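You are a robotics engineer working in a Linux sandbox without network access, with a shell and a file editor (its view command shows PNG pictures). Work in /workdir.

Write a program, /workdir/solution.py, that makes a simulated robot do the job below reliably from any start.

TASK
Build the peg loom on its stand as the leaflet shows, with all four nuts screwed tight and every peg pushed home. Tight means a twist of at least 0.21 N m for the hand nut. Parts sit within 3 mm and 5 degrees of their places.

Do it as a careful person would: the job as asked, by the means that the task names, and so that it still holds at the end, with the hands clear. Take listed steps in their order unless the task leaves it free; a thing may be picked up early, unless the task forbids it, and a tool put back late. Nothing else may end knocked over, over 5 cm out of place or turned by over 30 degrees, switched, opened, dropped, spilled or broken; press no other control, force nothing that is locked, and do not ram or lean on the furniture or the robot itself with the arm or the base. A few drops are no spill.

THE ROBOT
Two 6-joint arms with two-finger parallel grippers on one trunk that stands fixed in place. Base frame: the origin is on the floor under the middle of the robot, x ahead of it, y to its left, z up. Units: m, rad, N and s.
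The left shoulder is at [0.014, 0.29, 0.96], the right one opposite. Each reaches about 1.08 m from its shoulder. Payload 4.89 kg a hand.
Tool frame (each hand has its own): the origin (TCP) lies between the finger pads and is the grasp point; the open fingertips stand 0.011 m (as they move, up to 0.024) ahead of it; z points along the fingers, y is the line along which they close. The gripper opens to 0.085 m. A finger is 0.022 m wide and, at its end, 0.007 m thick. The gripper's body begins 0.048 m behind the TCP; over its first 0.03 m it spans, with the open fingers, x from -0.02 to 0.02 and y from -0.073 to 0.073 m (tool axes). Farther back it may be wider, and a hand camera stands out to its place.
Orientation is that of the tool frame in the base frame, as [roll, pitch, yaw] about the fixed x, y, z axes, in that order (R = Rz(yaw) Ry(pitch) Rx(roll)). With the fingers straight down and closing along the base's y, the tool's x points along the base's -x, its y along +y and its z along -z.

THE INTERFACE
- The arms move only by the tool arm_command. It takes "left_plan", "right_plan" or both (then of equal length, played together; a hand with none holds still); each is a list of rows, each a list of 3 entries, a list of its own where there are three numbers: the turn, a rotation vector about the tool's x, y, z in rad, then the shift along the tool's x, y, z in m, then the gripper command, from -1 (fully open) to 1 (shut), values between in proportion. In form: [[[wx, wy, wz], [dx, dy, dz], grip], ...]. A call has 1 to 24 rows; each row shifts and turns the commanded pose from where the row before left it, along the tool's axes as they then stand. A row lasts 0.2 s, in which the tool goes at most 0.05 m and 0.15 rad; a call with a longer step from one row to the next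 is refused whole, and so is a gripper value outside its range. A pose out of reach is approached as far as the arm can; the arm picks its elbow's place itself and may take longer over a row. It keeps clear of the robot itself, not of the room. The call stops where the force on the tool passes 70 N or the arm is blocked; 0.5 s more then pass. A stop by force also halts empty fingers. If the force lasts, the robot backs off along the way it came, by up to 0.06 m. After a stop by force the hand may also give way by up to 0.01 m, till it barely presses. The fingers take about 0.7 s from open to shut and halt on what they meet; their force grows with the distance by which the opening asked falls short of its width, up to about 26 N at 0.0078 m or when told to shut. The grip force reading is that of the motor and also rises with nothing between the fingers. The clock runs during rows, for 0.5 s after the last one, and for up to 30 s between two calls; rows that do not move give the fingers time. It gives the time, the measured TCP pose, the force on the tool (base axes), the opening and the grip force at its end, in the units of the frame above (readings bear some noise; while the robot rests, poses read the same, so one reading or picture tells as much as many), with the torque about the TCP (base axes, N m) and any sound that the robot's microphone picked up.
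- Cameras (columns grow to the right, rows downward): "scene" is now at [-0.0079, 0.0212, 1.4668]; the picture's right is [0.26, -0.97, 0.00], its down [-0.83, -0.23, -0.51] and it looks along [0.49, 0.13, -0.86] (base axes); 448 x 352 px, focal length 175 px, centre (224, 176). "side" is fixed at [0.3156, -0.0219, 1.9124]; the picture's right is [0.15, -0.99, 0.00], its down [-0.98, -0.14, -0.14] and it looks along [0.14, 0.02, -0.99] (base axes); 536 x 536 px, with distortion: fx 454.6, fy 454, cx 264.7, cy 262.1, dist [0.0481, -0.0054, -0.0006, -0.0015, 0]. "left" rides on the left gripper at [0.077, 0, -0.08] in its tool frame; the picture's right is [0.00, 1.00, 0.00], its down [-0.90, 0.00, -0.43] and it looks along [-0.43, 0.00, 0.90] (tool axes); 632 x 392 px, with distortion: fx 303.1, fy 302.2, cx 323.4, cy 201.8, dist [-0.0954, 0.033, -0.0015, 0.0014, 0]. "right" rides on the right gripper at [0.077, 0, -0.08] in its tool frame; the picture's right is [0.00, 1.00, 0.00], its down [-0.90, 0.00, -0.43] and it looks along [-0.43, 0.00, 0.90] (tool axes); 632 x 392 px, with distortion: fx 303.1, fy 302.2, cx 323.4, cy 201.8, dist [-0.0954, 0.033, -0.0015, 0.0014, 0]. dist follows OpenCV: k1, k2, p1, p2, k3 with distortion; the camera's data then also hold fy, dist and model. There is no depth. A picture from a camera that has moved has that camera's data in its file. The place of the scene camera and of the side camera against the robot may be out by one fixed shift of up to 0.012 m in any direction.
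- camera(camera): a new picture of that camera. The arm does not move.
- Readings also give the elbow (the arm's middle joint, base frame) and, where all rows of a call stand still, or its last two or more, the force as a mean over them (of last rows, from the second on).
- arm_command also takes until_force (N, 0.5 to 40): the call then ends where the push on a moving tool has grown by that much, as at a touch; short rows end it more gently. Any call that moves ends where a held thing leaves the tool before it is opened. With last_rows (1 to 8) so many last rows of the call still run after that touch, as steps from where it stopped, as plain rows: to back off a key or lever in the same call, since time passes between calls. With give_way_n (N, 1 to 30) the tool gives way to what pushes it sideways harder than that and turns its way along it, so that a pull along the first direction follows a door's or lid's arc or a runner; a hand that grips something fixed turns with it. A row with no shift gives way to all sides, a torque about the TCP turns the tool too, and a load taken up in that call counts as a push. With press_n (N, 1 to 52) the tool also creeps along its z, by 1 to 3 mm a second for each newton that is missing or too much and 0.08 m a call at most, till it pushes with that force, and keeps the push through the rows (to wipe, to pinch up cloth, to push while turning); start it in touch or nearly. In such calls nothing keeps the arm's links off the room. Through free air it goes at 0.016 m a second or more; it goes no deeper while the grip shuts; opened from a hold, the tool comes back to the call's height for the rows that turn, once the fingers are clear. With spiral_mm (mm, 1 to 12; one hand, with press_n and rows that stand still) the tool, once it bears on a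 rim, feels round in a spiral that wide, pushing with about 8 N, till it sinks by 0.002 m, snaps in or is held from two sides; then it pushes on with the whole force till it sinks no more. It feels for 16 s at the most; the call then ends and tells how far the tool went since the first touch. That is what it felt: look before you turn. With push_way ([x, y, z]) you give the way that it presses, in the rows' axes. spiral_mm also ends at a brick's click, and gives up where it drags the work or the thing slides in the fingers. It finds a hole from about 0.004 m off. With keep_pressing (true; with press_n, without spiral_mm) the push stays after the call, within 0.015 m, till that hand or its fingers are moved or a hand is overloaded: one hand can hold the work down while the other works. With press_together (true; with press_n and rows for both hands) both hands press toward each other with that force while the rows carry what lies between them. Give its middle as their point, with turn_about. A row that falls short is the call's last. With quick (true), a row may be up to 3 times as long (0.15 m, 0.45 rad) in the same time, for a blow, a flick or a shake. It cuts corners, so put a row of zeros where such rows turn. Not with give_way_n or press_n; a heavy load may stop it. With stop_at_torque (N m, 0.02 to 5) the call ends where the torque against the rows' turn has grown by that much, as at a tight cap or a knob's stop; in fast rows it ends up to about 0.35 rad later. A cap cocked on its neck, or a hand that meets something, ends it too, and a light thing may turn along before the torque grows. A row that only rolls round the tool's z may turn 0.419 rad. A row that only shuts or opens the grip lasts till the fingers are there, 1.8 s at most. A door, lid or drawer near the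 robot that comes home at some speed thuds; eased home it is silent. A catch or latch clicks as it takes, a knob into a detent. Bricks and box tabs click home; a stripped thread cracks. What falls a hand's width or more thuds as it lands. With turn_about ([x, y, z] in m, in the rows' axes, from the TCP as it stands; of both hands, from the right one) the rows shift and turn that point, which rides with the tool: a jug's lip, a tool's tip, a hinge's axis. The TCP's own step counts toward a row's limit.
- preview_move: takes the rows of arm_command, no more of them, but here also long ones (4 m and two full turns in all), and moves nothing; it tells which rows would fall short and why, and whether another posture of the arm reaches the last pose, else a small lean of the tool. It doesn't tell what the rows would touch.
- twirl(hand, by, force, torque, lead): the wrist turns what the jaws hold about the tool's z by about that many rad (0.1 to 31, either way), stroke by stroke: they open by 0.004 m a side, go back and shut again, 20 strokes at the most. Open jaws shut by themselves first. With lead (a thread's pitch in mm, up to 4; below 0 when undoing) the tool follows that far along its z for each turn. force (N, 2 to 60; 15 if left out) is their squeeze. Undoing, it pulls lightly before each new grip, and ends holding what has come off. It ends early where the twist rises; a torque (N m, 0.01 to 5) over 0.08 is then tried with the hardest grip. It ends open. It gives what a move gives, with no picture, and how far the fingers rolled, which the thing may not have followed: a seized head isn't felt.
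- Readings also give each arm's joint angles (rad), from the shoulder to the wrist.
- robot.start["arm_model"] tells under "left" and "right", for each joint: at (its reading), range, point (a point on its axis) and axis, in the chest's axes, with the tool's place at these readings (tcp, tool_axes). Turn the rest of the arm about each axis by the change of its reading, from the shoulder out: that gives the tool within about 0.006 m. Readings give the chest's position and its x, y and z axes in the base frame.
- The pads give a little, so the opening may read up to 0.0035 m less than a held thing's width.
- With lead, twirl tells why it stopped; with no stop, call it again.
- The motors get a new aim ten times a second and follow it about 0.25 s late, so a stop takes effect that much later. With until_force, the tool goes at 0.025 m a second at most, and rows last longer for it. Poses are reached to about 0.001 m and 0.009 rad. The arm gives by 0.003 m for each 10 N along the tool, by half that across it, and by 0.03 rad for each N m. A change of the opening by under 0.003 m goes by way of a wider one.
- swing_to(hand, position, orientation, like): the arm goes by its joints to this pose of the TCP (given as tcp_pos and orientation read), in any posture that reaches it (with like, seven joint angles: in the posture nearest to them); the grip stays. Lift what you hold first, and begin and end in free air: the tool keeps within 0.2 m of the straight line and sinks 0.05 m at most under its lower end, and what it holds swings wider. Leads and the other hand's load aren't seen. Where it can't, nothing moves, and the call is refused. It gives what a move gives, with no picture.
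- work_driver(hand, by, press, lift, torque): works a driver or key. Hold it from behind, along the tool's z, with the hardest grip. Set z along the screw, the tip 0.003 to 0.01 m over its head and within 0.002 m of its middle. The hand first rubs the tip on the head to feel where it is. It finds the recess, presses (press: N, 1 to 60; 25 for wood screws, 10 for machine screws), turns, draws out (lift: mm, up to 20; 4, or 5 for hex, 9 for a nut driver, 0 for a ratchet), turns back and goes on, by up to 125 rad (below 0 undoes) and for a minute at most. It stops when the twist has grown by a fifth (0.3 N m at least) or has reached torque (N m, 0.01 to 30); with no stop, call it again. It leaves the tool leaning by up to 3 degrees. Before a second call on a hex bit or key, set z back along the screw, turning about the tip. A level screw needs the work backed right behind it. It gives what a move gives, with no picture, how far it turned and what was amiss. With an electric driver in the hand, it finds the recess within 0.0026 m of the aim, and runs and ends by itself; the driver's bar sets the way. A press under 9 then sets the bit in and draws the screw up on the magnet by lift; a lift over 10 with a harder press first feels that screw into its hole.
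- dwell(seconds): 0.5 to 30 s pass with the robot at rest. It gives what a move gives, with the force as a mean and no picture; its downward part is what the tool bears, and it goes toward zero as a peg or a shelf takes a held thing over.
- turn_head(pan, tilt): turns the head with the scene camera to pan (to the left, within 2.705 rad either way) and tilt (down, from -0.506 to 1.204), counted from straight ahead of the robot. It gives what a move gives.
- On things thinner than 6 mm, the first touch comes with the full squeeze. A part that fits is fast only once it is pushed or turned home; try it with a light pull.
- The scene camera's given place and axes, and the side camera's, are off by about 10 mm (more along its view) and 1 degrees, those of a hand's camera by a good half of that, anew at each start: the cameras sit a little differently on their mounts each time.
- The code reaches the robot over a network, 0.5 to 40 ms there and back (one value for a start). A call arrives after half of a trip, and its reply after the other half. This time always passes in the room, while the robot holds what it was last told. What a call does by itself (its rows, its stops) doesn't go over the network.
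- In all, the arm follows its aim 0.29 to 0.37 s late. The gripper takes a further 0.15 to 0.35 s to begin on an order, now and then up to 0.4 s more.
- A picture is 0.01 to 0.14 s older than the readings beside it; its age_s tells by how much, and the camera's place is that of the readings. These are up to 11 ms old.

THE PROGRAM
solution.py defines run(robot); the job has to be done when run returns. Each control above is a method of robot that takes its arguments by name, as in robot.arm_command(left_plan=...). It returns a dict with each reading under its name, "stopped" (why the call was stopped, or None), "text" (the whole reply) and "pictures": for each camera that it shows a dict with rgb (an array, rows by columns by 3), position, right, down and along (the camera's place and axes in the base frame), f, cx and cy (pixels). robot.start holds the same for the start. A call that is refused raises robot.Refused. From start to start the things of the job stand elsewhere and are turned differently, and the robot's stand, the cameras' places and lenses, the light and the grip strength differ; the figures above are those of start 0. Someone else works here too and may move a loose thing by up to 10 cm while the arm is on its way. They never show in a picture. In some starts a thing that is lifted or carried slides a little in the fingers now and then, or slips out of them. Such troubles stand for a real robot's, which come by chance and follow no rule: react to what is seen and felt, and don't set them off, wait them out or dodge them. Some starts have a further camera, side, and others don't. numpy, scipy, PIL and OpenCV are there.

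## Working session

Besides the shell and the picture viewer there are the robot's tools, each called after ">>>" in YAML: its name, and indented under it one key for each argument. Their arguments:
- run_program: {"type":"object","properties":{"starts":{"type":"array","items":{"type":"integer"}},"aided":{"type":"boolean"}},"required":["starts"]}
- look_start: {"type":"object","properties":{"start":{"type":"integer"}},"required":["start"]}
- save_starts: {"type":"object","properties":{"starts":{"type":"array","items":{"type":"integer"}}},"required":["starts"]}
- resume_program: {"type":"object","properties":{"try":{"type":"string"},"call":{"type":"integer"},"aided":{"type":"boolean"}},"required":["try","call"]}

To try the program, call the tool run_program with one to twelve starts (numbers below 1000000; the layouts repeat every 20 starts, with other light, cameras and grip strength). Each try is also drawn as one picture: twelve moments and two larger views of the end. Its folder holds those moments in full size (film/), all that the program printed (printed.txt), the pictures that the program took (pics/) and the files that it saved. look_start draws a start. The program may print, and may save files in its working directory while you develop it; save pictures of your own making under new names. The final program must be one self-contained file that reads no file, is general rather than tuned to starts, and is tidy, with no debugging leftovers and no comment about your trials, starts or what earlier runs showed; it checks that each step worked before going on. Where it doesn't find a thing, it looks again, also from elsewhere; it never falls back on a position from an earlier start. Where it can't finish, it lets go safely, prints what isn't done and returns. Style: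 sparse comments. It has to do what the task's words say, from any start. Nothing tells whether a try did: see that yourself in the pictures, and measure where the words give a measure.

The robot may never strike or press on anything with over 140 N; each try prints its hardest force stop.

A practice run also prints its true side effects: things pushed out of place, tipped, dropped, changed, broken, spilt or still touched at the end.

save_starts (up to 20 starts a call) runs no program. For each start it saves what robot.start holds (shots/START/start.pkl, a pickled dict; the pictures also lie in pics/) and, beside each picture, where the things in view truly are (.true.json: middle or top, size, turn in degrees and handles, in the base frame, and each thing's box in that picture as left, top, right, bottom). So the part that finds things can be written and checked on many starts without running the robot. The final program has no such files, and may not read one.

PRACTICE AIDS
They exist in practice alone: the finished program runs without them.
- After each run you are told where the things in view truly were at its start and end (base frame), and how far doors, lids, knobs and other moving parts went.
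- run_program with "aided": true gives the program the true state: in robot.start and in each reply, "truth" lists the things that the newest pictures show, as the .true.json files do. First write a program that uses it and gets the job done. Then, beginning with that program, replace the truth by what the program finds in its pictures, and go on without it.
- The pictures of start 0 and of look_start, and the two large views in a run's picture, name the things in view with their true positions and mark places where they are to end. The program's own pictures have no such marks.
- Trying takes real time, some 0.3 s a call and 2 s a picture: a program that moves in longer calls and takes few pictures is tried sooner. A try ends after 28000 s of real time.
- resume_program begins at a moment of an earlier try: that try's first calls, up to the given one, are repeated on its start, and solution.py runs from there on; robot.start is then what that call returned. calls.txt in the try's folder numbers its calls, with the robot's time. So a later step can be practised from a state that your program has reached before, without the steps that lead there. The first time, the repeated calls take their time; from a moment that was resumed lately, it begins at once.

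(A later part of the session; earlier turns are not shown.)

```bash
cd /workdir && cat src/bb_fit.py src/c_arm.py
```

```text
FLAT, UPRIGHT, FREE = np.eye(6)[[0, 1, 5]], np.eye(6)[[0, 1, 2, 5]], np.eye(6)


def nudged(T, twist):
    return pose(T[:3, 3] + twist[:3], turn(twist[3:]) @ T[:3, :3])


def outline(view, points, flat):
    """Evenly spaced points on the picture outline of a face or a convex solid, with the outward normals."""
    uv = view.project(points)
    ring = np.argsort(heading((uv - uv.mean(0)).T)) if flat else cv2.convexHull(uv.astype(np.float32), returnPoints=False)[:, 0]
    ring = np.r_[ring, ring[0]]
    sides = np.diff(uv[ring], axis=0)
    lengths = norm(sides, axis=1) + 1e-9
    ends = np.cumsum(lengths)
    count = int(np.clip(ends[-1] / 3, 14, 200))
    at = (np.arange(count) + 0.5) / count * ends[-1]
    i = np.searchsorted(ends, at)
    share = ((ends[i] - at) / lengths[i])[:, None]
    return points[ring[i]] * share + points[ring[i + 1]] * (1 - share), (sides[i] / lengths[i, None])[:, ::-1] * (1, -1)


class Edges:
    """The visible outlines of a thing in one view, matched to the edges of the picture within reach (m)."""

    def __init__(self, view, thing, cover, reach):
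        self.view, self.bore = view, thing.shape is NUT and thing.T[2, 2] > 0.6
        pieces = [(np.zeros((0, 3)), np.zeros((0, 2)), np.zeros((0, 5)))]
        for solid in thing.shape.solids:
            top = apply(thing.T, solid.corners)[:, 2].max()
            for points, contrast, facing, mark in solid.outlines:
                points = apply(thing.T, points)
                if facing is not None:
                    facing, sight = thing.T[:3, :3] @ facing, view.p - points.mean(0)
                    if facing @ sight < (0.25 if facing[2] > 0.6 else 0.5 if mark and len(points) > 4 else 1) * norm(sight):
                        continue
                if ((points - view.p) @ view.T[:3, 2]).min() > 0.02:
                    points, normals = outline(view, points, facing is not None and np.ptp(points @ facing) < 1e-6)
                    pieces.append((points, normals, np.tile([*contrast, top, mark], (len(points), 1))))
        points, normals, extra = map(np.concatenate, zip(*pieces))
        uv = view.project(points)
        if len(points):
            seen = view.sample(view.cover([thing], cover), uv, 9) < extra[:, 3] + 0.002
            on_edge = (np.abs(apply(inverse(thing.T), points)) > thing.shape.half - 1e-5).sum(1) > 1
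            seen &= ~(on_edge & (extra[:, 4] > 0))
            points, normals, extra, uv = points[seen], normals[seen], extra[seen], uv[seen]
        self.points, self.normals, self.mark = apply(inverse(thing.T), points), normals, extra[:, 4] > 0
        self.found, self.weight, self.hit = uv, np.zeros(len(uv)), np.zeros(len(uv), bool)
        if len(points):
            self.match(uv, extra[:, :3], view.K[0, 0] / norm(points - view.p, axis=1).mean(), reach)

    def match(self, uv, contrast, scale, reach):
        reach = int(np.clip(reach * scale, 2, 24) + 0.5)
        along = np.arange(-reach - 1, reach + 1.1, 0.5)
        line = uv[:, None] + self.normals[:, None] * along[:, None]
        rgb = self.view.sample(self.view.plain, line)
        signal = np.einsum('ntc,nc->nt', rgb, contrast)
        fall = (signal[:, :-4] - signal[:, 4:]) / (rgb[:, 2:-2].mean(2) + 0.5)
        inside = np.where(self.mark[:, None], 1, 1 - self.view.sample(self.view.mask('table'), line[:, 2:-2] - 2 * self.normals[:, None]))
        rows, offsets = np.arange(len(uv)), along[2:-2]
        best = np.argmax(fall * inside * np.exp(-0.5 * (offsets / reach) ** 2), axis=1)
        for _ in range(2):
            best = best.clip(1, len(offsets) - 2)
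            slope = signal[:, :-4] - signal[:, 4:]
            before, peak, after = (slope[rows, best + k] for k in (-1, 0, 1))
            offset = offsets[best] + np.clip(0.25 * (after - before) / np.maximum(2 * peak - before - after, 1e-6), -0.5, 0.5)
            best = best + (after > peak) - (before > peak)
        best = best.clip(0, len(offsets) - 1)
        self.weight = ramp(fall[rows, best], 0.025, 0.07) * inside[rows, best]
        if self.bore and self.mark.any():
            # The brass ring may look light or dark, so only the bore's middle counts, not its size.
            circle = np.c_[self.normals, np.ones(len(uv))][self.mark]
            offset[self.mark] -= np.clip(np.linalg.lstsq(circle, offset[self.mark], rcond=None)[0][2], -0.0012 * scale, 0.0012 * scale)
        self.found = uv + self.normals * offset[:, None]
        self.hit = (self.weight > 0.3) & (np.abs(offset) < 0.7 + 0.0004 * scale)

    def offsets(self, T):
        return ((self.view.project(apply(T, self.points)) - self.found) * self.normals).sum(1)

    def misfit(self, T):
        return self.offsets(T) * self.weight * (1 + self.mark)


class Fit:
    """Moves a thing along the given freedoms until its outlines lie on the edges of the views."""

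    def __init__(self, thing, views, others, freedoms=FLAT, reach=0.005):
        self.shape, self.T = thing.shape, thing.T
        covers = [view.cover(others) for view in views]
        for width in [w for w in (0.012, 0.008, 0.005, 0.003, 0.002, 0.0015) if w <= reach] if len(freedoms) else []:
            edges, start = [Edges(view, self, cover, width) for view, cover in zip(views, covers)], self.T
            scale = freedoms / np.repeat([1000, 1000 * norm(self.shape.half)], 3)
            misfit = lambda x: np.concatenate([e.misfit(nudged(start, x @ scale)) for e in edges] + [0.1 * x])
            step = least_squares(misfit, np.zeros(len(scale)), loss='soft_l1' if width > 0.003 else 'cauchy', f_scale=0.6, xtol=1e-3, ftol=1e-4).x
            self.T = nudged(start, step @ scale)
        self.edges = [Edges(view, self, cover, 0.002) for view, cover in zip(views, covers)]
        hit, mark = (np.concatenate([getattr(e, name) for e in self.edges]) for name in ('hit', 'mark'))
        self.count = len(hit)
        self.quality = hit[~mark].sum() / ((~mark).sum() + 5)
        self.marks = (hit[mark].sum() + 2) / (mark.sum() + 4)
        self.score = (hit - 0.5) @ (1 + 2 * mark) / (len(hit) + 20)
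        self.p = self.T[:3, 3]
        on_side = self.shape in (RAIL, BAR) and abs(self.T[2, 2]) < 0.5
        self.good = self.quality > (0.55 if self.shape.long else 0.4) and (self.marks > 0.35 or on_side and self.quality > 0.75)

    def weakest(self):
        """The share of matching edges for the shift or turn on the table that has the least of them."""
        moves = [nudged(self.T, twist) for twist in FLAT / np.repeat([1000, 1000 * norm(self.shape.half)], 3)]
        J = np.concatenate([np.array([e.offsets(T) - e.offsets(self.T) for T in moves]).T for e in self.edges])
        hit = np.concatenate([e.hit for e in self.edges])
        return np.linalg.eigvals(np.linalg.solve(J.T @ J + 10 * np.eye(3), J[hit].T @ J[hit])).real.min()


def best_fit(thing, views, others, freedoms=FLAT, reach=0.005):
    """As Fit, but also tries a nut's other lobes and the other end of a nut or peg that lies."""
    standing = abs(thing.T[2, 2]) > 0.5
    angles = (0, FACET) if thing.shape is NUT and standing else (0, np.pi) if thing.shape in (NUT, PEG) and not standing else (0,)
    return max((Fit(Thing(thing.shape, spun(thing.T, a)), views, others, freedoms, reach) for a in angles), key=lambda fit: fit.score)


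class Map:
    """What the views show at one height, on a square grid around a centre."""

    def __init__(self, views, centre, half, pitch, z, others=(), floor=0.0):
        steps = np.arange(-int(half / pitch), int(half / pitch) + 1) * pitch
        self.points = np.stack([*np.meshgrid(centre[0] + steps, centre[1] + steps), np.full((len(steps),) * 2, z)], -1).astype(np.float32)
        self.views, self.uv = views, [view.project(self.points).astype(np.float32) for view in views]
        self.valid = np.array([view.sample(view.cover(others), uv, 9) < floor + 0.003 for view, uv in zip(views, self.uv)])
        self.seen = self.valid.any(0)

    def layers(self, colour):
        return np.array([view.sample(view.mask(colour), uv) for view, uv in zip(self.views, self.uv)]) * self.valid

    def mean(self, colour):
        return (self.layers(colour).sum(0) / np.maximum(self.valid.sum(0), 1)).astype(np.float32)


def template(shape, T, pitch):
    """The shape's foot and a ring around it, as two kernels."""
    n = int((norm(shape.half[:2] if T[2, 2] > 0.9 else shape.half) + 0.014) / pitch) + 1
    foot, whole = np.zeros((2, 2 * n + 1, 2 * n + 1), np.uint8)
    for solid in shape.solids:
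        cloud = apply(T, solid.cloud)
        for image, points in ((foot, cloud[cloud[:, 2] < 0.05]), (whole, cloud)):
            if len(points):
                cv2.fillConvexPoly(image, cv2.convexHull(((points[:, :2] / pitch + n) * 16).astype(np.int32)), 1, shift=4)
    away = lambda image: cv2.distanceTransform(1 - image, cv2.DIST_L2, 3) * pitch
    foot = cv2.erode(foot, np.ones((3, 3))) if min(shape.half[:2]) > 3 * pitch else foot
    ring = (away(foot) < 0.008 + 2 * pitch) & (away(whole) > 0.002)
    return np.float32(foot / foot.sum()), np.float32(ring / ring.sum())


def candidates(shape, rest, views, others, table, centre, radius, least=0.35, most=16):
    """Poses on the table at which the shape, in one way of resting, matches the colours."""
    extent = np.abs(apply(rest, shape.cloud)).max(0)
    pitch = 0.004 if min(shape.half[:2]) > 0.01 and shape is not NUT else 0.002 if shape is PEG else 0.003
    level = 0 if shape is LEAFLET else max(rest[2, 3], 0.006 if rest[2, 3] else 0.01)
    area = Map(views, centre, radius + max(extent[:2]), pitch, table + level, others, table)
    bare = np.maximum(area.layers('table'), area.layers('teal') * (shape is not BLOCK)).max(0)
    inside, outside = (area.mean(shape.colour) * (1 - bare) - 0.5) * area.seen, (bare - 0.5) * area.seen
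    period = 2 * np.pi if shape is LEAFLET else np.pi
    yaws = [0.0] if shape in (NUT, PEG) and abs(rest[2, 2]) > 0.9 else np.arange(0, period, min(2 * pitch / max(extent[:2]), 0.26))
    best, angle = np.full(bare.shape, -1.0), np.zeros(bare.shape)
    for yaw in yaws:
        foot, ring = template(shape, pose(0 * X, turn(yaw * Z)) @ rest, pitch)
        score = sum(cv2.filter2D(np.float32(image), -1, kernel, borderType=cv2.BORDER_CONSTANT) for image, kernel in ((inside, foot), (outside, ring)))
        angle[score > best] = yaw
        best = np.maximum(best, score)
    peaks = np.argwhere((best > least) & (best == ndimage.maximum_filter(best, 2 * int(0.012 / pitch) + 1)))
    peaks = sorted(map(tuple, peaks), key=lambda i: -best[i])[:most]
    return [(best[i], pose([*area.points[i][:2], table], turn(angle[i] * Z)) @ rest) for i in peaks]


def calibrate(arm, views, things, landmarks, table):
    """Finds how the camera sits on the hand, with the landmarks' poses; gives the table's height and the misfit."""
    for reach in (0.012, 0.005, 0.002):
        matches = []
        for view, (i, thing) in itertools.product(views, enumerate(landmarks)):
            if view.shows(thing) > 0.4:
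                fit = Fit(thing, [view], [t for t in things if t is not thing], UPRIGHT if reach > 0.005 else FLAT, reach)
                if fit.quality > 0.55 and fit.count > 60:
                    matches.append((i, fit.edges[0]))
        if len({id(edges.view) for _, edges in matches}) < 4:
            raise Trouble(f'the {arm.side} camera saw too little to be calibrated')

        def unpack(x):
            for view in views:
                view.remount(x[:6])
            return [nudged(thing.T, twist @ FLAT + x[6] * np.eye(6)[2]) for thing, twist in zip(landmarks, x[7:].reshape(-1, 3))]

        def misfit(x):
            poses = unpack(x)
            return np.concatenate([edges.misfit(poses[i]) for i, edges in matches] + [30 * x])

        start = np.r_[arm.mount, np.zeros(1 + 3 * len(landmarks))]
        result = least_squares(misfit, start, loss='soft_l1' if reach > 0.005 else 'cauchy', f_scale=0.6, x_scale='jac', ftol=1e-4)
        for thing, T in zip(landmarks, unpack(result.x)):
            thing.T = T
        arm.mount, table = result.x[:6], table + result.x[6]
        for view in views:
            view.blank_fingers()
    return table, np.median(np.abs(result.fun))


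def find(shape, views, others, table, centre, radius, most):
    """Verified poses of a shape on the table, the best first."""
    fits = []
    for rest in shape.rests:
        for _, T in candidates(shape, rest, views, others, table, centre, radius, most=most):
            thing = Thing(shape, T)
            near = sorted((v for v in views if v.shows(thing) > 0.5), key=lambda v: norm(v.p - thing.p))[:5]
            if near and shape is ROD:
                thing.T = Fit(thing, near, others, UPRIGHT).T
                thing.T[2, 3] = table + (0.018 if thing.p[2] > table + 0.012 else 0.006)
            if near:
                fits.append(best_fit(thing, near, others))
    kept = []
    for fit in sorted(fits, key=lambda f: -f.score):
        if fit.good and all(not overlap(fit, other) for other in kept):
            kept.append(fit)
    return kept


def colour_volume(colour, views, others, cells):
    """How much the views agree that each cell holds a colour which no known thing accounts for."""
    votes, count = 0, 0
    for view in views:
        uv, mask = view.project(cells), view.mask(colour)
        alike = [t for t in others if view.sample(mask, view.project(t.cloud)).mean() > 0.25 * view.shows(t)]
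        match, fresh = view.sample(mask, uv), view.sample(view.cover(alike), uv) == 0
        visible = view.sample(view.cover(others), uv, 9) < cells[..., 2] + 0.003
        votes, count = votes + visible * (match * fresh - 1.5 * (1 - match)), count + visible
    return np.float32(votes / np.maximum(count, 2.5))


def best_line(volume, length, slope):
    """The stretch of that length on which a volume is highest, as its mean, middle and direction, all in cells."""
    rng, sure = np.random.default_rng(0), np.argwhere(volume > max(0.5 * volume.max(), 0.2))
    if not len(sure):
        return 0, 0 * X, X
    first, second = sure[rng.integers(len(sure), size=(2, 4000))]
    middle, way = first + 0.0, np.where(norm(second - first, axis=1)[:, None] < length, second - first, 0) + rng.normal(0, 0.5, first.shape)
    for spread in (0, 2, 1, 0.5, 0.3):
        way = way / norm(way[:, :2], axis=1)[:, None]
        way[:, 2] = way[:, 2].clip(-slope, slope)
        way = way / norm(way, axis=1)[:, None]
        points = middle[:, None] + way[:, None] * np.linspace(-0.5, 0.5, 25)[:, None] * length
        means = ndimage.map_coordinates(volume, points.T, order=1, cval=-1).mean(0) - 0.1 * np.abs(way[:, 2])
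        best = np.argsort(-means)[:40]
        result = means[best[0]], middle[best[0]], way[best[0]]
        middle, way = np.tile(middle[best], (40, 1)), np.tile(way[best], (40, 1))
        middle = middle + rng.normal(0, spread or 1, middle.shape) + way * rng.normal(0, length * (spread or 3) / 15, (len(way), 1))
        way = way + rng.normal(0, 2 * (spread or 1) / length, way.shape)
    return result


def find_astray(shape, views, others, table, centre, allowed):
    """A part that lies on or against other things, and how sure that is."""
    pitch, radius = (0.004, 0.28) if shape.long else (0.003, 0.18)
    steps = np.arange(-radius, radius, pitch)
    cells = np.stack(np.meshgrid(centre[0] + steps, centre[1] + steps, table + np.arange(0.001, 0.1, pitch), indexing='ij'), -1)
    volume = colour_volume(HUE[shape], views, others, cells)
    volume[~allowed(cells[:, :, 0].reshape(-1, 3)).reshape(volume.shape[:2])] = -0.1
    volume = ndimage.gaussian_filter(volume, 0.3 * shape.half.min() / pitch, mode='nearest')
    mean, middle, way = best_line(volume, 1.8 * shape.half.max() / pitch, 1.5 if shape is PEG else 0.5)
    if mean < 0.15:
        return None, 0
    along = turn(heading(way) * Z) @ turn(-np.arcsin(way[2]) * Y)
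    turns = {PEG: (np.pi / 2 * Y, -np.pi / 2 * Y), ROD: [0 * X], NUT: (0 * X, np.pi / 2 * X, np.pi * X)}.get(shape, np.arange(4)[:, None] * np.pi / 2 * X)
    rough = [Thing(shape, pose(cells[0, 0, 0] + pitch * middle, along @ turn(v))) for v in turns]
    fit = max((best_fit(thing, views, others, FREE, 0.008) for thing in rough), key=lambda f: f.score)
    part = Thing(shape, fit.T) if fit.good else rough[0]
    part.astray = True
    return part, mean + 0.5 * fit.good


def overlap(a, b):
    inside = np.abs(apply(inverse(a.T) @ b.T, b.shape.cloud)) < a.shape.half + 0.001
    return inside.all(1).mean() > 0.1


class Arm:
    def __init__(self, robot, side):
        self.robot, self.side = robot, side
        model = robot.start['arm_model'][side]
        self.joints = [i for i, axis in enumerate(model['axis']) if any(axis)]
        self.home, self.limits, points, axes = (np.array(model[k])[self.joints] for k in ('at', 'range', 'point', 'axis'))
        chest = pose(robot.start['chest position'], np.array(robot.start['chest axes']).T)
        self.points = apply(chest, points)
        self.axes = axes / norm(axes, axis=1)[:, None] @ chest[:3, :3].T
        self.tip = chest @ pose(model['tcp'], np.array(model['tool_axes']).T)
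        # The last joint is counted so that it grows as the hand rolls about its z.
        self.signs = np.r_[np.ones(5), np.sign(self.axes[5] @ self.tip[:3, 2])]
        self.axes, self.home, self.limits = self.axes * self.signs[:, None], self.home * self.signs, np.sort(self.limits * self.signs[:, None])
        self.park = pose(self.points[0] * (1, 1, 0) + (0.3, np.sign(self.points[0, 1]) * 0.18, HIGH), tool(0))
        self.mount, self.tone = np.zeros(6), np.array([-0.12, -0.13])
        self.order = -1.0
        self.load, self.hold, self.grip_width = None, np.eye(4), 0.0
        self.read(robot.start)

    def read(self, reply):
        get = lambda key: np.array(reply[f'{self.side}_{key}'], float)
        self.T = pose(get('tcp_pos'), Rotation.from_euler('xyz', get('orientation')).as_matrix())
        self.p, self.R = self.T[:3, 3], self.T[:3, :3]
        self.q = get('joint angles')[self.joints] * self.signs
        self.width, self.force, self.torque = float(get('width')), get('contact_force'), get('ft_torque')
        self.stopped = reply['stopped']
        if self.load:
            self.load.T = self.T @ self.hold

    @property
    def holding(self):
        return self.load is not None and self.width > max(self.grip_width - 0.0065, 0.004)

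    def look(self):
        return View(self.robot.camera(camera=self.side)['pictures'][self.side], self)

    def distance(self, p):
        return norm((p - self.points[0])[:2])

    def chain(self, q):
        """The tool's pose and each joint's point and axis."""
        R, t, points, axes = np.eye(3), np.zeros(3), [], []
        for point, axis, angle in zip(self.points, self.axes, q - self.home):
            points.append(R @ point + t)
            axes.append(R @ axis)
            R = R @ turn(axis * angle)
            t = points[-1] - R @ point
        return pose(t, R) @ self.tip, np.array(points), np.array(axes)

    def guess(self, T):
        q = self.home.copy()
        pan = wrap(heading(T[:3, 3] - self.points[0]) - heading(self.tip[:3, 3] - self.points[0]))
        level = turn(swing(T[:3, 2], -Z)) @ T[:3, 1]
        q[0] += pan * self.axes[0, 2]
        q[5] = wrap(q[5] + (heading(level) - heading(self.tip[:3, 1]) - pan) * self.axes[5, 2])
        return q

    def solve(self, T):
        """Joint angles for a pose with the elbow up and some margin to every limit, or None."""
        q = self.guess(T)
        for _ in range(25):
            now, points, axes = self.chain(q)
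            error = np.r_[T[:3, 3] - now[:3, 3], rotvec(T[:3, :3] @ now[:3, :3].T)]
            if norm(error) < 5e-4:
                q[5] = wrap(q[5])
                inside = np.all(q > self.limits[:, 0] + 0.05) and np.all(q < self.limits[:, 1] - 0.05)
                return q if inside and 0.4 < q[4] < np.pi - 0.4 else None
            J = np.c_[np.cross(axes, now[:3, 3] - points), axes].T
            step = np.linalg.solve(J.T @ J + 1e-5 * np.eye(6), J.T @ error)
            q += step * min(1, 0.5 / np.abs(step).max())
            q[2] = np.clip(q[2], 0.22, self.limits[2, 1] - 0.06)
        return None

    def reaches(self, *poses):
        """Whether the arm can go through these poses; near its body the robot itself is asked."""
        angles = [self.solve(T) for T in poses]
        if any(q is None for q in angles) or np.ptp([q[5] for q in angles]) > 2:
            return False
        if all(T[0, 3] > 0.4 and T[2, 2] < -0.9 for T in poses):
            return True
        high = [shifted(T, max(1.05 - T[2, 3], 0) * Z) for T in (self.T, poses[0])]
        way = self.line(*high, self.twist_to(angles[0]))
        way = high[:1] + way[::-len(way) // 6][::-1] + list(poses)
        short = self.robot.preview_move(**{self.side + '_plan': self.rows(way)}).get(self.side + ' hand would fall short')
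        return all(int(row) <= len(way) - len(poses) for row in re.findall(r'\d+', (short or '').split('(')[0]))

    def line(self, A, B, twist=None, step=0.04):
        """Poses from A to B; twist picks the way round about the tool's axis."""
        lean = swing(A[:3, 2], B[:3, 2])
        roll = heading((turn(lean) @ A[:3, :3]).T @ B[:3, 0])
        if twist is not None:
            roll = twist + wrap(roll - twist)
        way = B[:3, 3] - A[:3, 3]
        n = int(max(norm(way) / step, np.hypot(norm(lean), roll) / 0.14)) + 1
        return [pose(A[:3, 3] + way * t, turn(lean * t) @ A[:3, :3] @ turn(roll * t * Z)) for t in np.arange(1, n + 1) / n]

    def twist_to(self, q):
        """The roll about the tool's axis that keeps the wrist within its range on the way to q."""
        return -(q - self.q)[[0, 5]] @ np.sign(self.axes[[0, 5], 2])

    def rows(self, poses):
        steps = [inverse(A) @ B for A, B in zip([self.T] + poses, poses)]
        return [[rotvec(S[:3, :3]).tolist(), S[:3, 3].tolist(), self.order] for S in steps]

    def still(self, count):
        return [[[0, 0, 0], [0, 0, 0], self.order]] * count

    def play(self, rows, **options):
        """Plays rows; False if they ended at the touch or twist asked for."""
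        for i in range(0, len(rows), 24):
            self.read(self.robot.arm_command(**{self.side + '_plan': rows[i:i + 24]}, **options))
            if self.load and not self.holding:
                raise Trouble(f'the {self.load.shape.name} has slipped out')
            if self.stopped and not (options and 'asked' in self.stopped or 'spiral_mm' in options and not re.search('limit|left the', self.stopped)):
                raise Trouble(self.stopped)
            if self.stopped:
                return False
        return True

    def follow(self, path):
        self.play(self.rows(path) + self.still(3))
        if norm(self.p - path[-1][:3, 3]) > 0.02:
            raise Trouble(f'the {self.side} arm fell short')

    def steady(self, T):
        """The nearest pose that the wrist can hold: it turns in steps about each of the tool's axes."""
        error = rotvec(self.R.T @ T[:3, :3])
        return pose(T[:3, 3], self.R @ turn(WRIST_STEP * np.round(error / WRIST_STEP) * (np.abs(error) > 0.56 * WRIST_STEP)))

    def step(self, T, step=0.02, **options):
        return self.play(self.rows(self.line(self.T, self.steady(T), step=step)) + self.still(3), **options)

    def settle(self, T, tolerance, tries=10):
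        """Corrects the pose in free air until the point between the fingertips is within tolerance."""
        for i in range(tries + 1):
            near = self.steady(T)
            error = apply(T, 0.025 * Z) - apply(pose(self.p, near[:3, :3]), 0.025 * Z)
            if i == tries or norm(error * (1, 1, 0.3)) < tolerance + 0.00005 * i and np.allclose(near[:3, :3], self.R):
                break
            self.step(pose(self.p + error, T[:3, :3]))
        if norm(error) > tolerance + 0.003:
            raise Trouble(f'the {self.side} hand does not get there')

    def advance(self, T, way, force, step=0.004):
        """Goes to T along way, or until it meets something with that force; gives the distance left."""
        for _ in range(6):
            left = (T[:3, 3] - self.p) @ way
            if left < 0.0006 or not self.step(shifted(T, -max(left - 0.015, 0) * way), step, until_force=force):
                break
        return (T[:3, 3] - self.p) @ way

    def press(self, force, rows=8, **options):
        """Pushes down until the hand bears with that force and sinks no more."""
        for _ in range(8):
            before = self.p[2]
            self.play(self.still(rows), press_n=force, push_way=(-self.R[2]).tolist(), **options)
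            if options or before - self.p[2] < 0.004 and self.force[2] > 0.6 * force:
                return

    def relax(self, free):
        """Gives way until the hand bears no more than it did in free air."""
        for _ in range(3):
            push = self.R.T @ (self.force - free)
            if norm(push) < 2.5:
                return
            self.play([[[0, 0, 0], (push * (0.00012, 0.00012, 0.00027)).clip(-0.008, 0.008).tolist(), self.order]] + self.still(3))

    def roll(self, angle, rate=0.4, lead=0.0, **options):
        """Turns about the tool's axis by at most rate in a row, and goes along it by lead for each full turn."""
        count = int(abs(angle) / rate) + 1
        return self.play([[[0, 0, angle / count], [0, 0, lead * angle / count / (2 * np.pi)], self.order]] * count + self.still(2), **options)

    def set_opening(self, width):
        self.order = float(np.clip(1 - 2 * width / 0.085, -1, 1))

    def grip(self, width):
        self.set_opening(width)
        self.play(self.still(3))
```

```bash
cd /workdir && cat src/d_bench.py; sed -n 1,215p src/e_build.py
```

```text
def gaps(T, boxes, cloud):
    """How far each point of the cloud is from the nearest of the boxes at pose T."""
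    points = apply(inverse(T), cloud).astype(np.float32)
    middle, half = np.float32(boxes.mean(1)), np.float32(np.diff(boxes, axis=1)[:, 0] / 2)
    each = [np.abs(points[None, :, k] - middle[:, k, None]) - half[:, k, None] for k in range(3)]
    return np.maximum(np.maximum(each[0], each[1]), each[2]).min(0)


def lowest(T, boxes):
    return T[2, 3] + (boxes * T[2, :3]).min(1).sum(1).min()


class Bench:
    """What is known of the table and the things on it."""

    def __init__(self, views):
        centre = np.mean([view.onto(view.K[:2, 2], HIGH - 0.4) for view in views], axis=0)
        self.table = min(np.arange(HIGH - 0.6, HIGH - 0.25, 0.01), key=lambda z: self.discord(views, centre, z))
        self.stand, self.fixtures, self.loose, self.built = None, [], [], []
        self.clutter, self.border = np.zeros((0, 3)), None
        for shape, count, least in ((STAND, 1, 0.55), (BLOCK, 1, 0.55), (BAR, 2, 0.5), (RAIL, 2, 0.55)):
            for _, T in candidates(shape, shape.rests[0], views, self.things, self.table, centre, 0.58, least):
                thing = Thing(shape, T)
                same = [other for other in self.things if other.shape is shape]
                if len(same) == count or any(norm(other.p - thing.p) < 0.025 for other in same):
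                    continue
                if shape is STAND:
                    self.stand = thing
                else:
                    (self.loose if shape in KIT else self.fixtures).append(thing)
            if self.stand is None:
                raise Trouble('the stand is not in sight')
        self.find_leaflets(views)

    def find_leaflets(self, views):
        """Takes every pale upright sheet that faces the stand for a leaflet; the foot of a wall may count too."""
        self.fixtures, sheets = [thing for thing in self.fixtures if thing.shape is not LEAFLET], []
        for _, T in candidates(LEAFLET, np.eye(4), views, self.things, self.table, self.stand.p, 0.4, 0.5, 40):
            if apply(inverse(T), self.stand.p)[0] < -0.1 and all(norm(sheet.p - T[:3, 3]) > 0.15 for sheet in sheets):
                sheets.append(Thing(LEAFLET, T))
        self.fixtures += sheets[:4]

    @staticmethod
    def discord(views, centre, z):
        area = Map(views, centre, 0.45, 0.008, z)
        mean, several = area.mean('table'), area.valid.sum(0) > 1
        return ((area.layers('table') - mean) ** 2 * area.valid).sum(0)[several].sum() / (mean * area.valid.sum(0))[several].sum()

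    @property
    def things(self):
        return [self.stand] * (self.stand is not None) + self.fixtures + self.built + self.loose

    def others(self, *things):
        return [thing for thing in self.things if thing not in things]

    def cloud(self, *without):
        return np.concatenate([thing.cloud for thing in self.others(*without)])

    def missing(self, shape):
        return KIT[shape] - sum(thing.shape is shape for thing in self.built + self.loose)

    def calibrate(self, arm, views):
        landmarks = [thing for thing in self.things if thing.shape in (STAND, BLOCK, BAR, RAIL)]
        table, misfit = calibrate(arm, views, self.things, landmarks, self.table)
        for thing in self.others(*landmarks):
            thing.T = shifted(thing.T, (table - self.table) * Z)
        self.table = table
        return misfit

    def chart(self, views):
        """Notes the table's border and where things of no known shape stand on it."""
        area = Map(views, self.stand.p, 0.7, 0.006, self.table + 0.005, self.things, self.table)
        bare = area.layers('table').max(0) > 0.5
        labels = ndimage.label(ndimage.binary_opening(bare, iterations=2) | ~area.seen & (ndimage.distance_transform_edt(~bare) < 6))[0]
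        top = bare & (labels == np.bincount(labels[bare & (labels > 0)]).argmax())
        self.border = cv2.convexHull(area.points[top][:, :2].copy())
        inside = cv2.fillConvexPoly(np.zeros(bare.shape, np.uint8), cv2.convexHull(np.argwhere(top)[:, ::-1].astype(np.int32)), 1)
        strange = ndimage.binary_opening(ndimage.binary_erosion(inside, iterations=3) & area.seen & ~bare, np.ones((6, 6)))
        self.clutter = np.concatenate([area.points[::2, ::2][strange[::2, ::2]] + z * Z for z in (0.04, 0.11)])

    def measure_loom(self, views, reach=0.005):
        """Fits the stand with all that is built on it as one body."""
        solids = STAND.solids + [s.moved(t.seat) for t in self.built for s in t.shape.solids if t.shape is not NUT]
        others = self.others(self.stand, *(t for t in self.built if t.shape is not NUT))
        loom, fits = Shape('loom', 'warm', solids), []
        for shift in grid((0, 0.01, -0.01), (0, 0.01, -0.01), [0]):
            fits.append(Fit(Thing(loom, self.stand.T @ pose(shift)), views, others, FLAT, reach))
            if fits[-1].weakest() > 0.4:
                break
        fit = max(fits, key=Fit.weakest)
        self.note('loom w%.2f' % fit.weakest(), fit, np.r_[(fit.p - self.stand.p)[:2], wrap(heading(fit.T[:3, 0]) - heading(self.stand.T[:3, 0]))])
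        if fit.quality < 0.45 or fit.weakest() < 0.25:
            return False
        self.place_stand(fit.T)
        return True

    def place_stand(self, T):
        self.stand.T = T
        for thing in self.built:
            thing.T = T @ thing.seat

    def update(self, views, centre, radius):
        """Checks the things in view and searches for the parts that are not accounted for."""
        sight = lambda thing: sorted((v for v in views if v.shows(thing) > 0.6), key=lambda v: norm(v.p - thing.p))[:4]
        if sight(self.stand) and not self.measure_loom(sight(self.stand), reach=0.008):
            old, others = self.stand.T, self.others(self.stand, *self.built)
            for _, T in candidates(STAND, STAND.rests[0], views, others, self.table, self.stand.p, 0.15, 0.1, 4):
                self.place_stand(T if T[:3, 0] @ old[:3, 0] > 0 else spun(T, np.pi))
                if self.measure_loom(sight(self.stand) or views, reach=0.012):
                    break
                self.place_stand(old)
        self.loose = [thing for thing in self.loose if not thing.astray]
        for thing in self.loose[:]:
            if sight(thing):
                fit = best_fit(thing, sight(thing), self.others(thing))
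                if fit.good:
                    thing.T = fit.T
                elif fit.count > 20:
                    self.loose.remove(thing)
        for shape in KIT:
            if self.missing(shape) > 0:
                others = [thing for thing in self.things if thing.shape is not RACK or shape is not ROD]
                fits = find(shape, views, others, self.table, centre, radius, 2 * self.missing(shape) + 4)
                fits = [fit for fit in fits if not any(overlap(thing, fit) for thing in self.loose + self.built)]
                for fit in fits[:self.missing(shape)]:
                    self.loose.append(Thing(shape, fit.T))
                    self.clutter = self.clutter[cKDTree(self.loose[-1].cloud[:, :2]).query(self.clutter[:, :2])[0] > 0.02]
            rods = [thing for thing in self.loose if thing.shape is ROD and thing.p[2] > self.table + 0.012]
            if len(rods) == 2:
                rack = Thing(RACK, pose([*(rods[0].p + rods[1].p)[:2] / 2, self.table], rods[0].T[:3, :3]))
                self.fixtures = [thing for thing in self.fixtures if thing.shape is not RACK] + [rack]

    def open_to_parts(self, points):
        """Which points are over the table, apart from the clutter and not under or behind a leaflet."""
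        planes = ConvexHull(self.border[:, 0]).equations
        allowed = (points[:, :2] @ planes[:, :2].T + planes[:, 2]).max(1) < 0
        for sheet in (thing for thing in self.fixtures if thing.shape is LEAFLET):
            x, y, _ = apply(inverse(sheet.T), points).T
            allowed &= (x < -0.01) | (x > 0.25) | (np.abs(y) > 0.25)
        return allowed & (cKDTree(self.clutter[:, :2]).query(points[:, :2])[0] > 0.02)

    def find_astray(self, shape, views, centre):
        return find_astray(shape, views, self.things, self.table, centre, self.open_to_parts)

    def fills(self, part, seat):
        target = Thing(part.shape, self.stand.T @ seat)
        error = (part.p - target.p) * ((0.6, 0.6, 0.2) if part.shape is NUT else 1)
        return norm(error) < 0.0025 and part.upright and abs(part.axis @ target.axis) > (0.98 if part.shape is NUT else 0.997)

    def in_the_way(self, part):
        return part.astray or (np.abs(apply(inverse(self.stand.T), part.cloud)[:, :2]) < (0.098, 0.117)).all(1).any()

    def count_built(self, part, seat):
        self.loose.remove(part)
        self.built.append(part)
        part.seat, part.astray = seat, False

    def due(self):
        """The steps whose places are still empty."""
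        return [(shape, seat) for shape, seat in STEPS if not any(t.shape is shape and np.allclose(t.seat[:2, 3], seat[:2, 3]) for t in self.built)]

    def spots(self, part, R, tilt=0 * X):
        """Free places for a part to lie in this orientation, turned any way about the vertical, as penalties and poses.

        With a tilt, each pose is the one from which the part falls into the place about its lowest edge."""
        corner, pitch, size = self.stand.p[:2] - 0.6, 0.005, 240
        index = lambda points: np.round((points[..., :2] - corner) / pitch).astype(np.int32).clip(0, size - 1)
        free = cv2.fillConvexPoly(np.zeros((size, size), np.uint8), index(self.border[:, 0])[:, ::-1].copy(), 1)
        free[tuple(index(np.r_[self.cloud(part), self.clutter]).T)] = 0
        room = cv2.distanceTransform(free, cv2.DIST_L2, 3) * pitch
        cells, yaws = grid(*[np.arange(-0.4, 0.41, 0.025)] * 2) + self.stand.p[:2], [turn(a * Z) for a in np.arange(12) * np.pi / 6]
        body = part.shape.cloud[::len(part.shape.cloud) // 24] @ R.T
        clear = np.array([room[tuple(index(cells[:, None] + (body @ yaw.T)[:, :2]).T)].min(0) for yaw in yaws])
        penalties = 100 * np.maximum(0.07 - clear, 0) + 8 * norm(cells - part.p[:2], axis=1)
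        order = np.argwhere(clear > 0.03)[np.argsort(penalties[clear > 0.03])]
        held = turn(tilt) @ R
        edge = part.shape.cloud[(part.shape.cloud @ held[2]).argmin()]
        resting = pose([*(R @ edge - held @ edge)[:2], -held[2] @ edge], held)
        return [(penalties[i, j], pose([*cells[j], self.table], yaws[i]) @ resting) for i, j in np.r_[order[:24], order[24:2500:25]]]


class Builder:
    def __init__(self, robot):
        self.arms = [Arm(robot, side) for side in ('left', 'right')]
        self.faults, self.random = (Trouble, robot.Refused, ValueError, np.linalg.LinAlgError, cv2.error), np.random.default_rng(0)
        self.arm, self.bench, self.place, self.free = None, None, None, None
        self.failures, self.tight = 0, 0

    # Moving

    def use(self, arm):
        if self.arm not in (None, arm):
            self.travel(self.arm.park)
        self.arm = arm

    def route(self, goal):
        """Poses through free air to a goal, as low as the things on the table allow, or None."""
        arm, q = self.arm, self.arm.solve(goal)
        if q is None:
            return None
        cloud = np.r_[self.bench.cloud(arm.load), self.bench.clutter] if self.bench else np.zeros((0, 3))
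        hand = hand_boxes(max(arm.width, 0.0425 * (1 - arm.order)))
        bodies = [(np.eye(4), hand)] + ([(arm.hold, np.array([span(arm.load.shape.half)]))] if arm.load else [])
        table = self.bench.table if self.bench else 0

        def room(T):
            return np.min([np.r_[gaps(T @ at, boxes, cloud), lowest(T @ at, boxes) - table] for at, boxes in bodies], axis=0)

        need = np.minimum(np.minimum(room(arm.T), room(goal)), 0.02) - 0.003
        for z in [0, *np.arange(max(arm.p[2], goal[2, 3]), HIGH + 0.08, 0.02)]:
            up, over = (shifted(T, max(z - T[2, 3], 0) * Z) for T in (arm.T, goal))
            path = arm.line(arm.T, up) + arm.line(up, over, arm.twist_to(q)) + arm.line(over, goal)
            if all((room(T) >= need).all() for T in path) and all(arm.solve(T) is not None for T in path[::3]):
                return path
        return None

    def travel(self, goal):
        path = self.route(goal)
        if path is None:
            raise Trouble(f'no free way for the {self.arm.side} arm')
        self.arm.follow(path)

    def ranked(self, arm, options, opening, part, hover):
        """Yields the hand poses that are free and within reach, the best first. Options are (penalty, pose)."""
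        cloud, hand, rated = self.bench.cloud(part), hand_boxes(opening), []
        for penalty, T in options:
            if T[2, 2] < -0.45 and lowest(T, hand) > self.bench.table + 0.001:
                near = cloud[norm(cloud - T[:3, 3], axis=1) < 0.33]
                room = min(gaps(U, hand, near).min(initial=1) for U in (T, backed(T, 0.02), backed(T, 0.05)))
                if room > 0.001:
                    wrist, penalty = arm.guess(T)[5], penalty + self.failures * self.random.random()
                    rated.append((penalty + 600 * max(0.008 - room, 0) + 0.3 * abs(wrist - arm.q[5]) + 3 * (abs(wrist) > 2.8), T))
        for _, T in sorted(rated, key=lambda item: item[0]):
            if arm.reaches(backed(T, hover), T):
                yield T

    # Looking

    def overview(self, reach=0.0):
        views = []
        for arm, y in ((self.arms[1], -0.15), (self.arms[0], 0.1), (self.arms[0], 0.42)):
            self.use(arm)
            arm.set_opening(0.085)
            for x, pitch in ((0.48, 0.4), (0.62, -0.1)):
                self.travel(pose([x - reach, y * (1 + 4 * reach), HIGH], tool(0, pitch)))
                views.append(arm.look())
        return views

    def survey(self, target, count, vantages=VANTAGES):
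        """Pictures of a place from several sides."""
        arm, views = self.arm, []
        arm.set_opening(0.085)
        ahead, hand = heading(self.bench.stand.p - arm.points[0]) / 2, hand_boxes(0.085)
        cloud = np.r_[self.bench.cloud(), self.bench.clutter]
        for yaw, pitch, aside, distance in vantages:
            R = tool(ahead + yaw, pitch)
            T = pose(target + R @ (aside * Y - CAMERA - distance * GAZE), R)
            path = gaps(T, hand, cloud).min() > 0.03 and arm.reaches(T) and self.route(T)
            if path:
                arm.follow(path)
                views.append(arm.look())
            if len(views) == count:
                break
        return views

    def prepare(self):
        """Finds the things on the table and calibrates both hand cameras on them."""
        for arm in self.arms:
            arm.step(shifted(arm.T, (HIGH - arm.p[2]) * Z), 0.04)
        for arm in self.arms:
            self.use(arm)
        for reach in (0, 0.08, -0.05):
            try:
                self.bench = None
                views = self.overview(reach)
                self.bench = bench = Bench(views)
                for arm in self.arms:
                    self.use(arm)
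                    side = [t.p for t in bench.others(bench.stand) if t.shape is not LEAFLET and (t.p - bench.stand.p) @ (-bench.stand.p[1], bench.stand.p[0], 0) * arm.points[0, 1] > 0]
                    aim = bench.stand.p + np.clip(np.mean(side or [bench.stand.p], axis=0) - bench.stand.p, -0.18, 0.18)
                    views += self.survey(aim * (0.92, 1, 1), 7)
                    if bench.calibrate(arm, [view for view in views if view.arm is arm]) > 0.6:
                        raise Trouble(f'the pictures of the {arm.side} camera do not agree')
                break
            except self.faults as trouble:
                print('looking again:', trouble)
        else:
            raise Trouble('the workplace could not be made out')
        bench.find_leaflets(views)
        bench.update(views, bench.stand.p, 0.5)
        bench.chart(views)
        lines = sorted((0.082, -0.082), key=lambda x: -norm(apply(bench.stand.T, x * X)[:2]))
        if lines[0] < 0:
            bench.place_stand(spun(bench.stand.T, np.pi))

    def look_at(self, place, count, vantages=VANTAGES):
        self.use(min(self.arms, key=lambda arm: abs(arm.distance(place) - 0.5) + 0.15 * (arm is not self.arm)))
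        return self.survey(np.array([*place[:2], self.bench.table]), count, vantages)

    def search(self, shape):
        """Looks around the place of the last work, and farther out while no loose part of that shape is known."""
        bench, guesses = self.bench, []
        sweep = [bench.stand.p + turn(a * Z) @ (0.24 * X) for a in (1.6, -1.6, 3.1, -0.7, 0.7, -2.4, 2.4)]
        for i, place in enumerate([self.place, bench.stand.p] + sweep):
            views = self.look_at(place, 3)
            if views:
                bench.update(views, place, 0.28)
            if views and bench.missing(shape) > 0:
                guesses.append(bench.find_astray(shape, views + self.look_at(place, 2, VANTAGES[3:]), place))
                self.note('astray', None, [guesses[-1][1] / 1000, *(guesses[-1][0].p if guesses[-1][0] else ())])
                if guesses[-1][1] > 0.55:
                    break
            if bench.missing(shape) <= 0 or i > 0 and any(part.shape is shape for part in bench.loose):
                return
        if guesses and max(sure for _, sure in guesses) > 0.25:
            bench.loose.append(max(guesses, key=lambda guess: guess[1])[0])
        else:
            self.failures += 3

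    # Handling

    def pinches(self, part, yaws, pitches, offsets, tips, width):
        """Hand poses whose fingertips reach down to that height around points along the part, with penalties."""
        pads, options = hand_boxes(width)[:2], []
        for yaw, pitch, offset in itertools.product(yaws, pitches, offsets):
            T = pose(part.p + offset, tool(yaw, pitch)) @ pose((0.011 * np.sin(pitch), 0, 0.003 - pads[0, 1, 2]))
            height = max(tips + offset[2], self.bench.table + 0.002)
            options.append((8 * abs(pitch) + 100 * norm(offset), shifted(T, (height - lowest(T, pads)) * Z)))
        return options

    def grasps(self, part, overturn):
        """The hand poses that pinch a part squarely, to carry or to overturn it, and the width that they meet."""
        shape, standing = part.shape, abs(part.axis[2]) > 0.7
        yaws = np.arange(24) * np.pi / 12 if standing else heading(part.axis) + np.array([0, np.pi])
        if standing and shape is NUT:
            yaws = heading(part.T[:3, 0]) + (np.arange(12) + 0.5) * FACET
        width = 2 * (shape.half[np.abs(part.T[2, 1:3]).argmin() + 1] if shape.long else shape.half[0])
        offsets = (0, 0.02, -0.02, 0.04, -0.04) if shape.long else (0,) if standing else (0.009,) if shape is PEG else (0.003,)
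        pitches = (0,) if standing else (0, 0.25, -0.25, 0.5, -0.5)
        depth = 0.0005 if shape is PEG and standing else 0.008 if shape is ROD or shape is NUT and not part.upright else 0.0045
        if overturn and not shape.long:
            pitches = (0.96, 0.8, -0.6, -0.8) + (0.5, -0.35) * (shape is NUT and not standing)
        elif overturn and part.inverted:
            offsets, pitches, depth = span(shape.half[0] - 0.02), (0.96,), 0.007
        elif overturn:
            depth = 0.0075 - shape.half[1]
        return self.pinches(part, yaws, pitches, np.outer(offsets, part.axis), part.p[2] - depth, width), width

    def overturns(self, part, grasp):
        """Places for a part that is not upright, turned towards upright as far as the hand can take it."""
        axis = swing(grasp[:3, 2], -Z) if part.inverted else swing(part.T[:3, 2], Z)
        if part.shape.long:
            angle, short = (np.pi, 1.13) if part.inverted else (np.pi / 2, 0.8)
        else:
            angle, short = np.pi / 2, 0.4 * (part.shape is NUT and not part.inverted)
        return self.bench.spots(part, turn(angle * axis / norm(axis)) @ part.T[:3, :3], -short * axis / norm(axis))

    @staticmethod
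    def alike(shape, target):
        return [(0, spun(target, angle)) for angle in ((0, np.pi) if shape.long else np.arange(24) * np.pi / 12)]

    @staticmethod
    def places(targets, hold):
        return [(penalty, T @ inverse(hold)) for penalty, T in targets]

    def by_reach(self, *places):
        return sorted(self.arms, key=lambda arm: sum(abs(arm.distance(p) - 0.52) for p in places) + 0.15 * (arm is not self.arm))

    def plan(self, part, targets):
        """An arm and a grasp with which the part can be brought to one of the targets or, without any, be overturned."""
        options, width = self.grasps(part, not targets)
        for slack, arm in itertools.product((0.014, 0.008), self.by_reach(part.p, *(T[:3, 3] for _, T in targets[:1]))):
            for grasp in itertools.islice(self.ranked(arm, options, width + slack, part, 0.08), 12 if targets else 30):
                places = self.places(targets or self.overturns(part, grasp), inverse(grasp) @ part.T)
                if next(self.ranked(arm, places, width + 0.012, part, 0.06), None) is not None:
                    return arm, inverse(part.T) @ grasp, width, slack
        return None

    def inspect(self, part, grasp):
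        """Fits a part from above the hand pose that grasps it."""
        arm = self.arm
        wide = part.shape.long and self.route(grasp @ pose((0.03, 0, -0.15)))
        if wide:
            arm.follow(wide)
        else:
            self.travel(backed(grasp, 0.08))
        view = arm.look()
        return best_fit(part, [view], self.bench.others(part), FLAT, 0.008), view

    def pinch(self, part, grasp, width, leeway):
        """Goes down to a grasp, unless it is held up by more than the leeway, and shuts the fingers."""
        arm, way = self.arm, grasp[:3, 2]
        above = backed(grasp, (part.cloud[:, 2].max() + 0.005 + leeway - lowest(grasp, hand_boxes(width)[:2])) / -way[2])
        self.travel(above)
```

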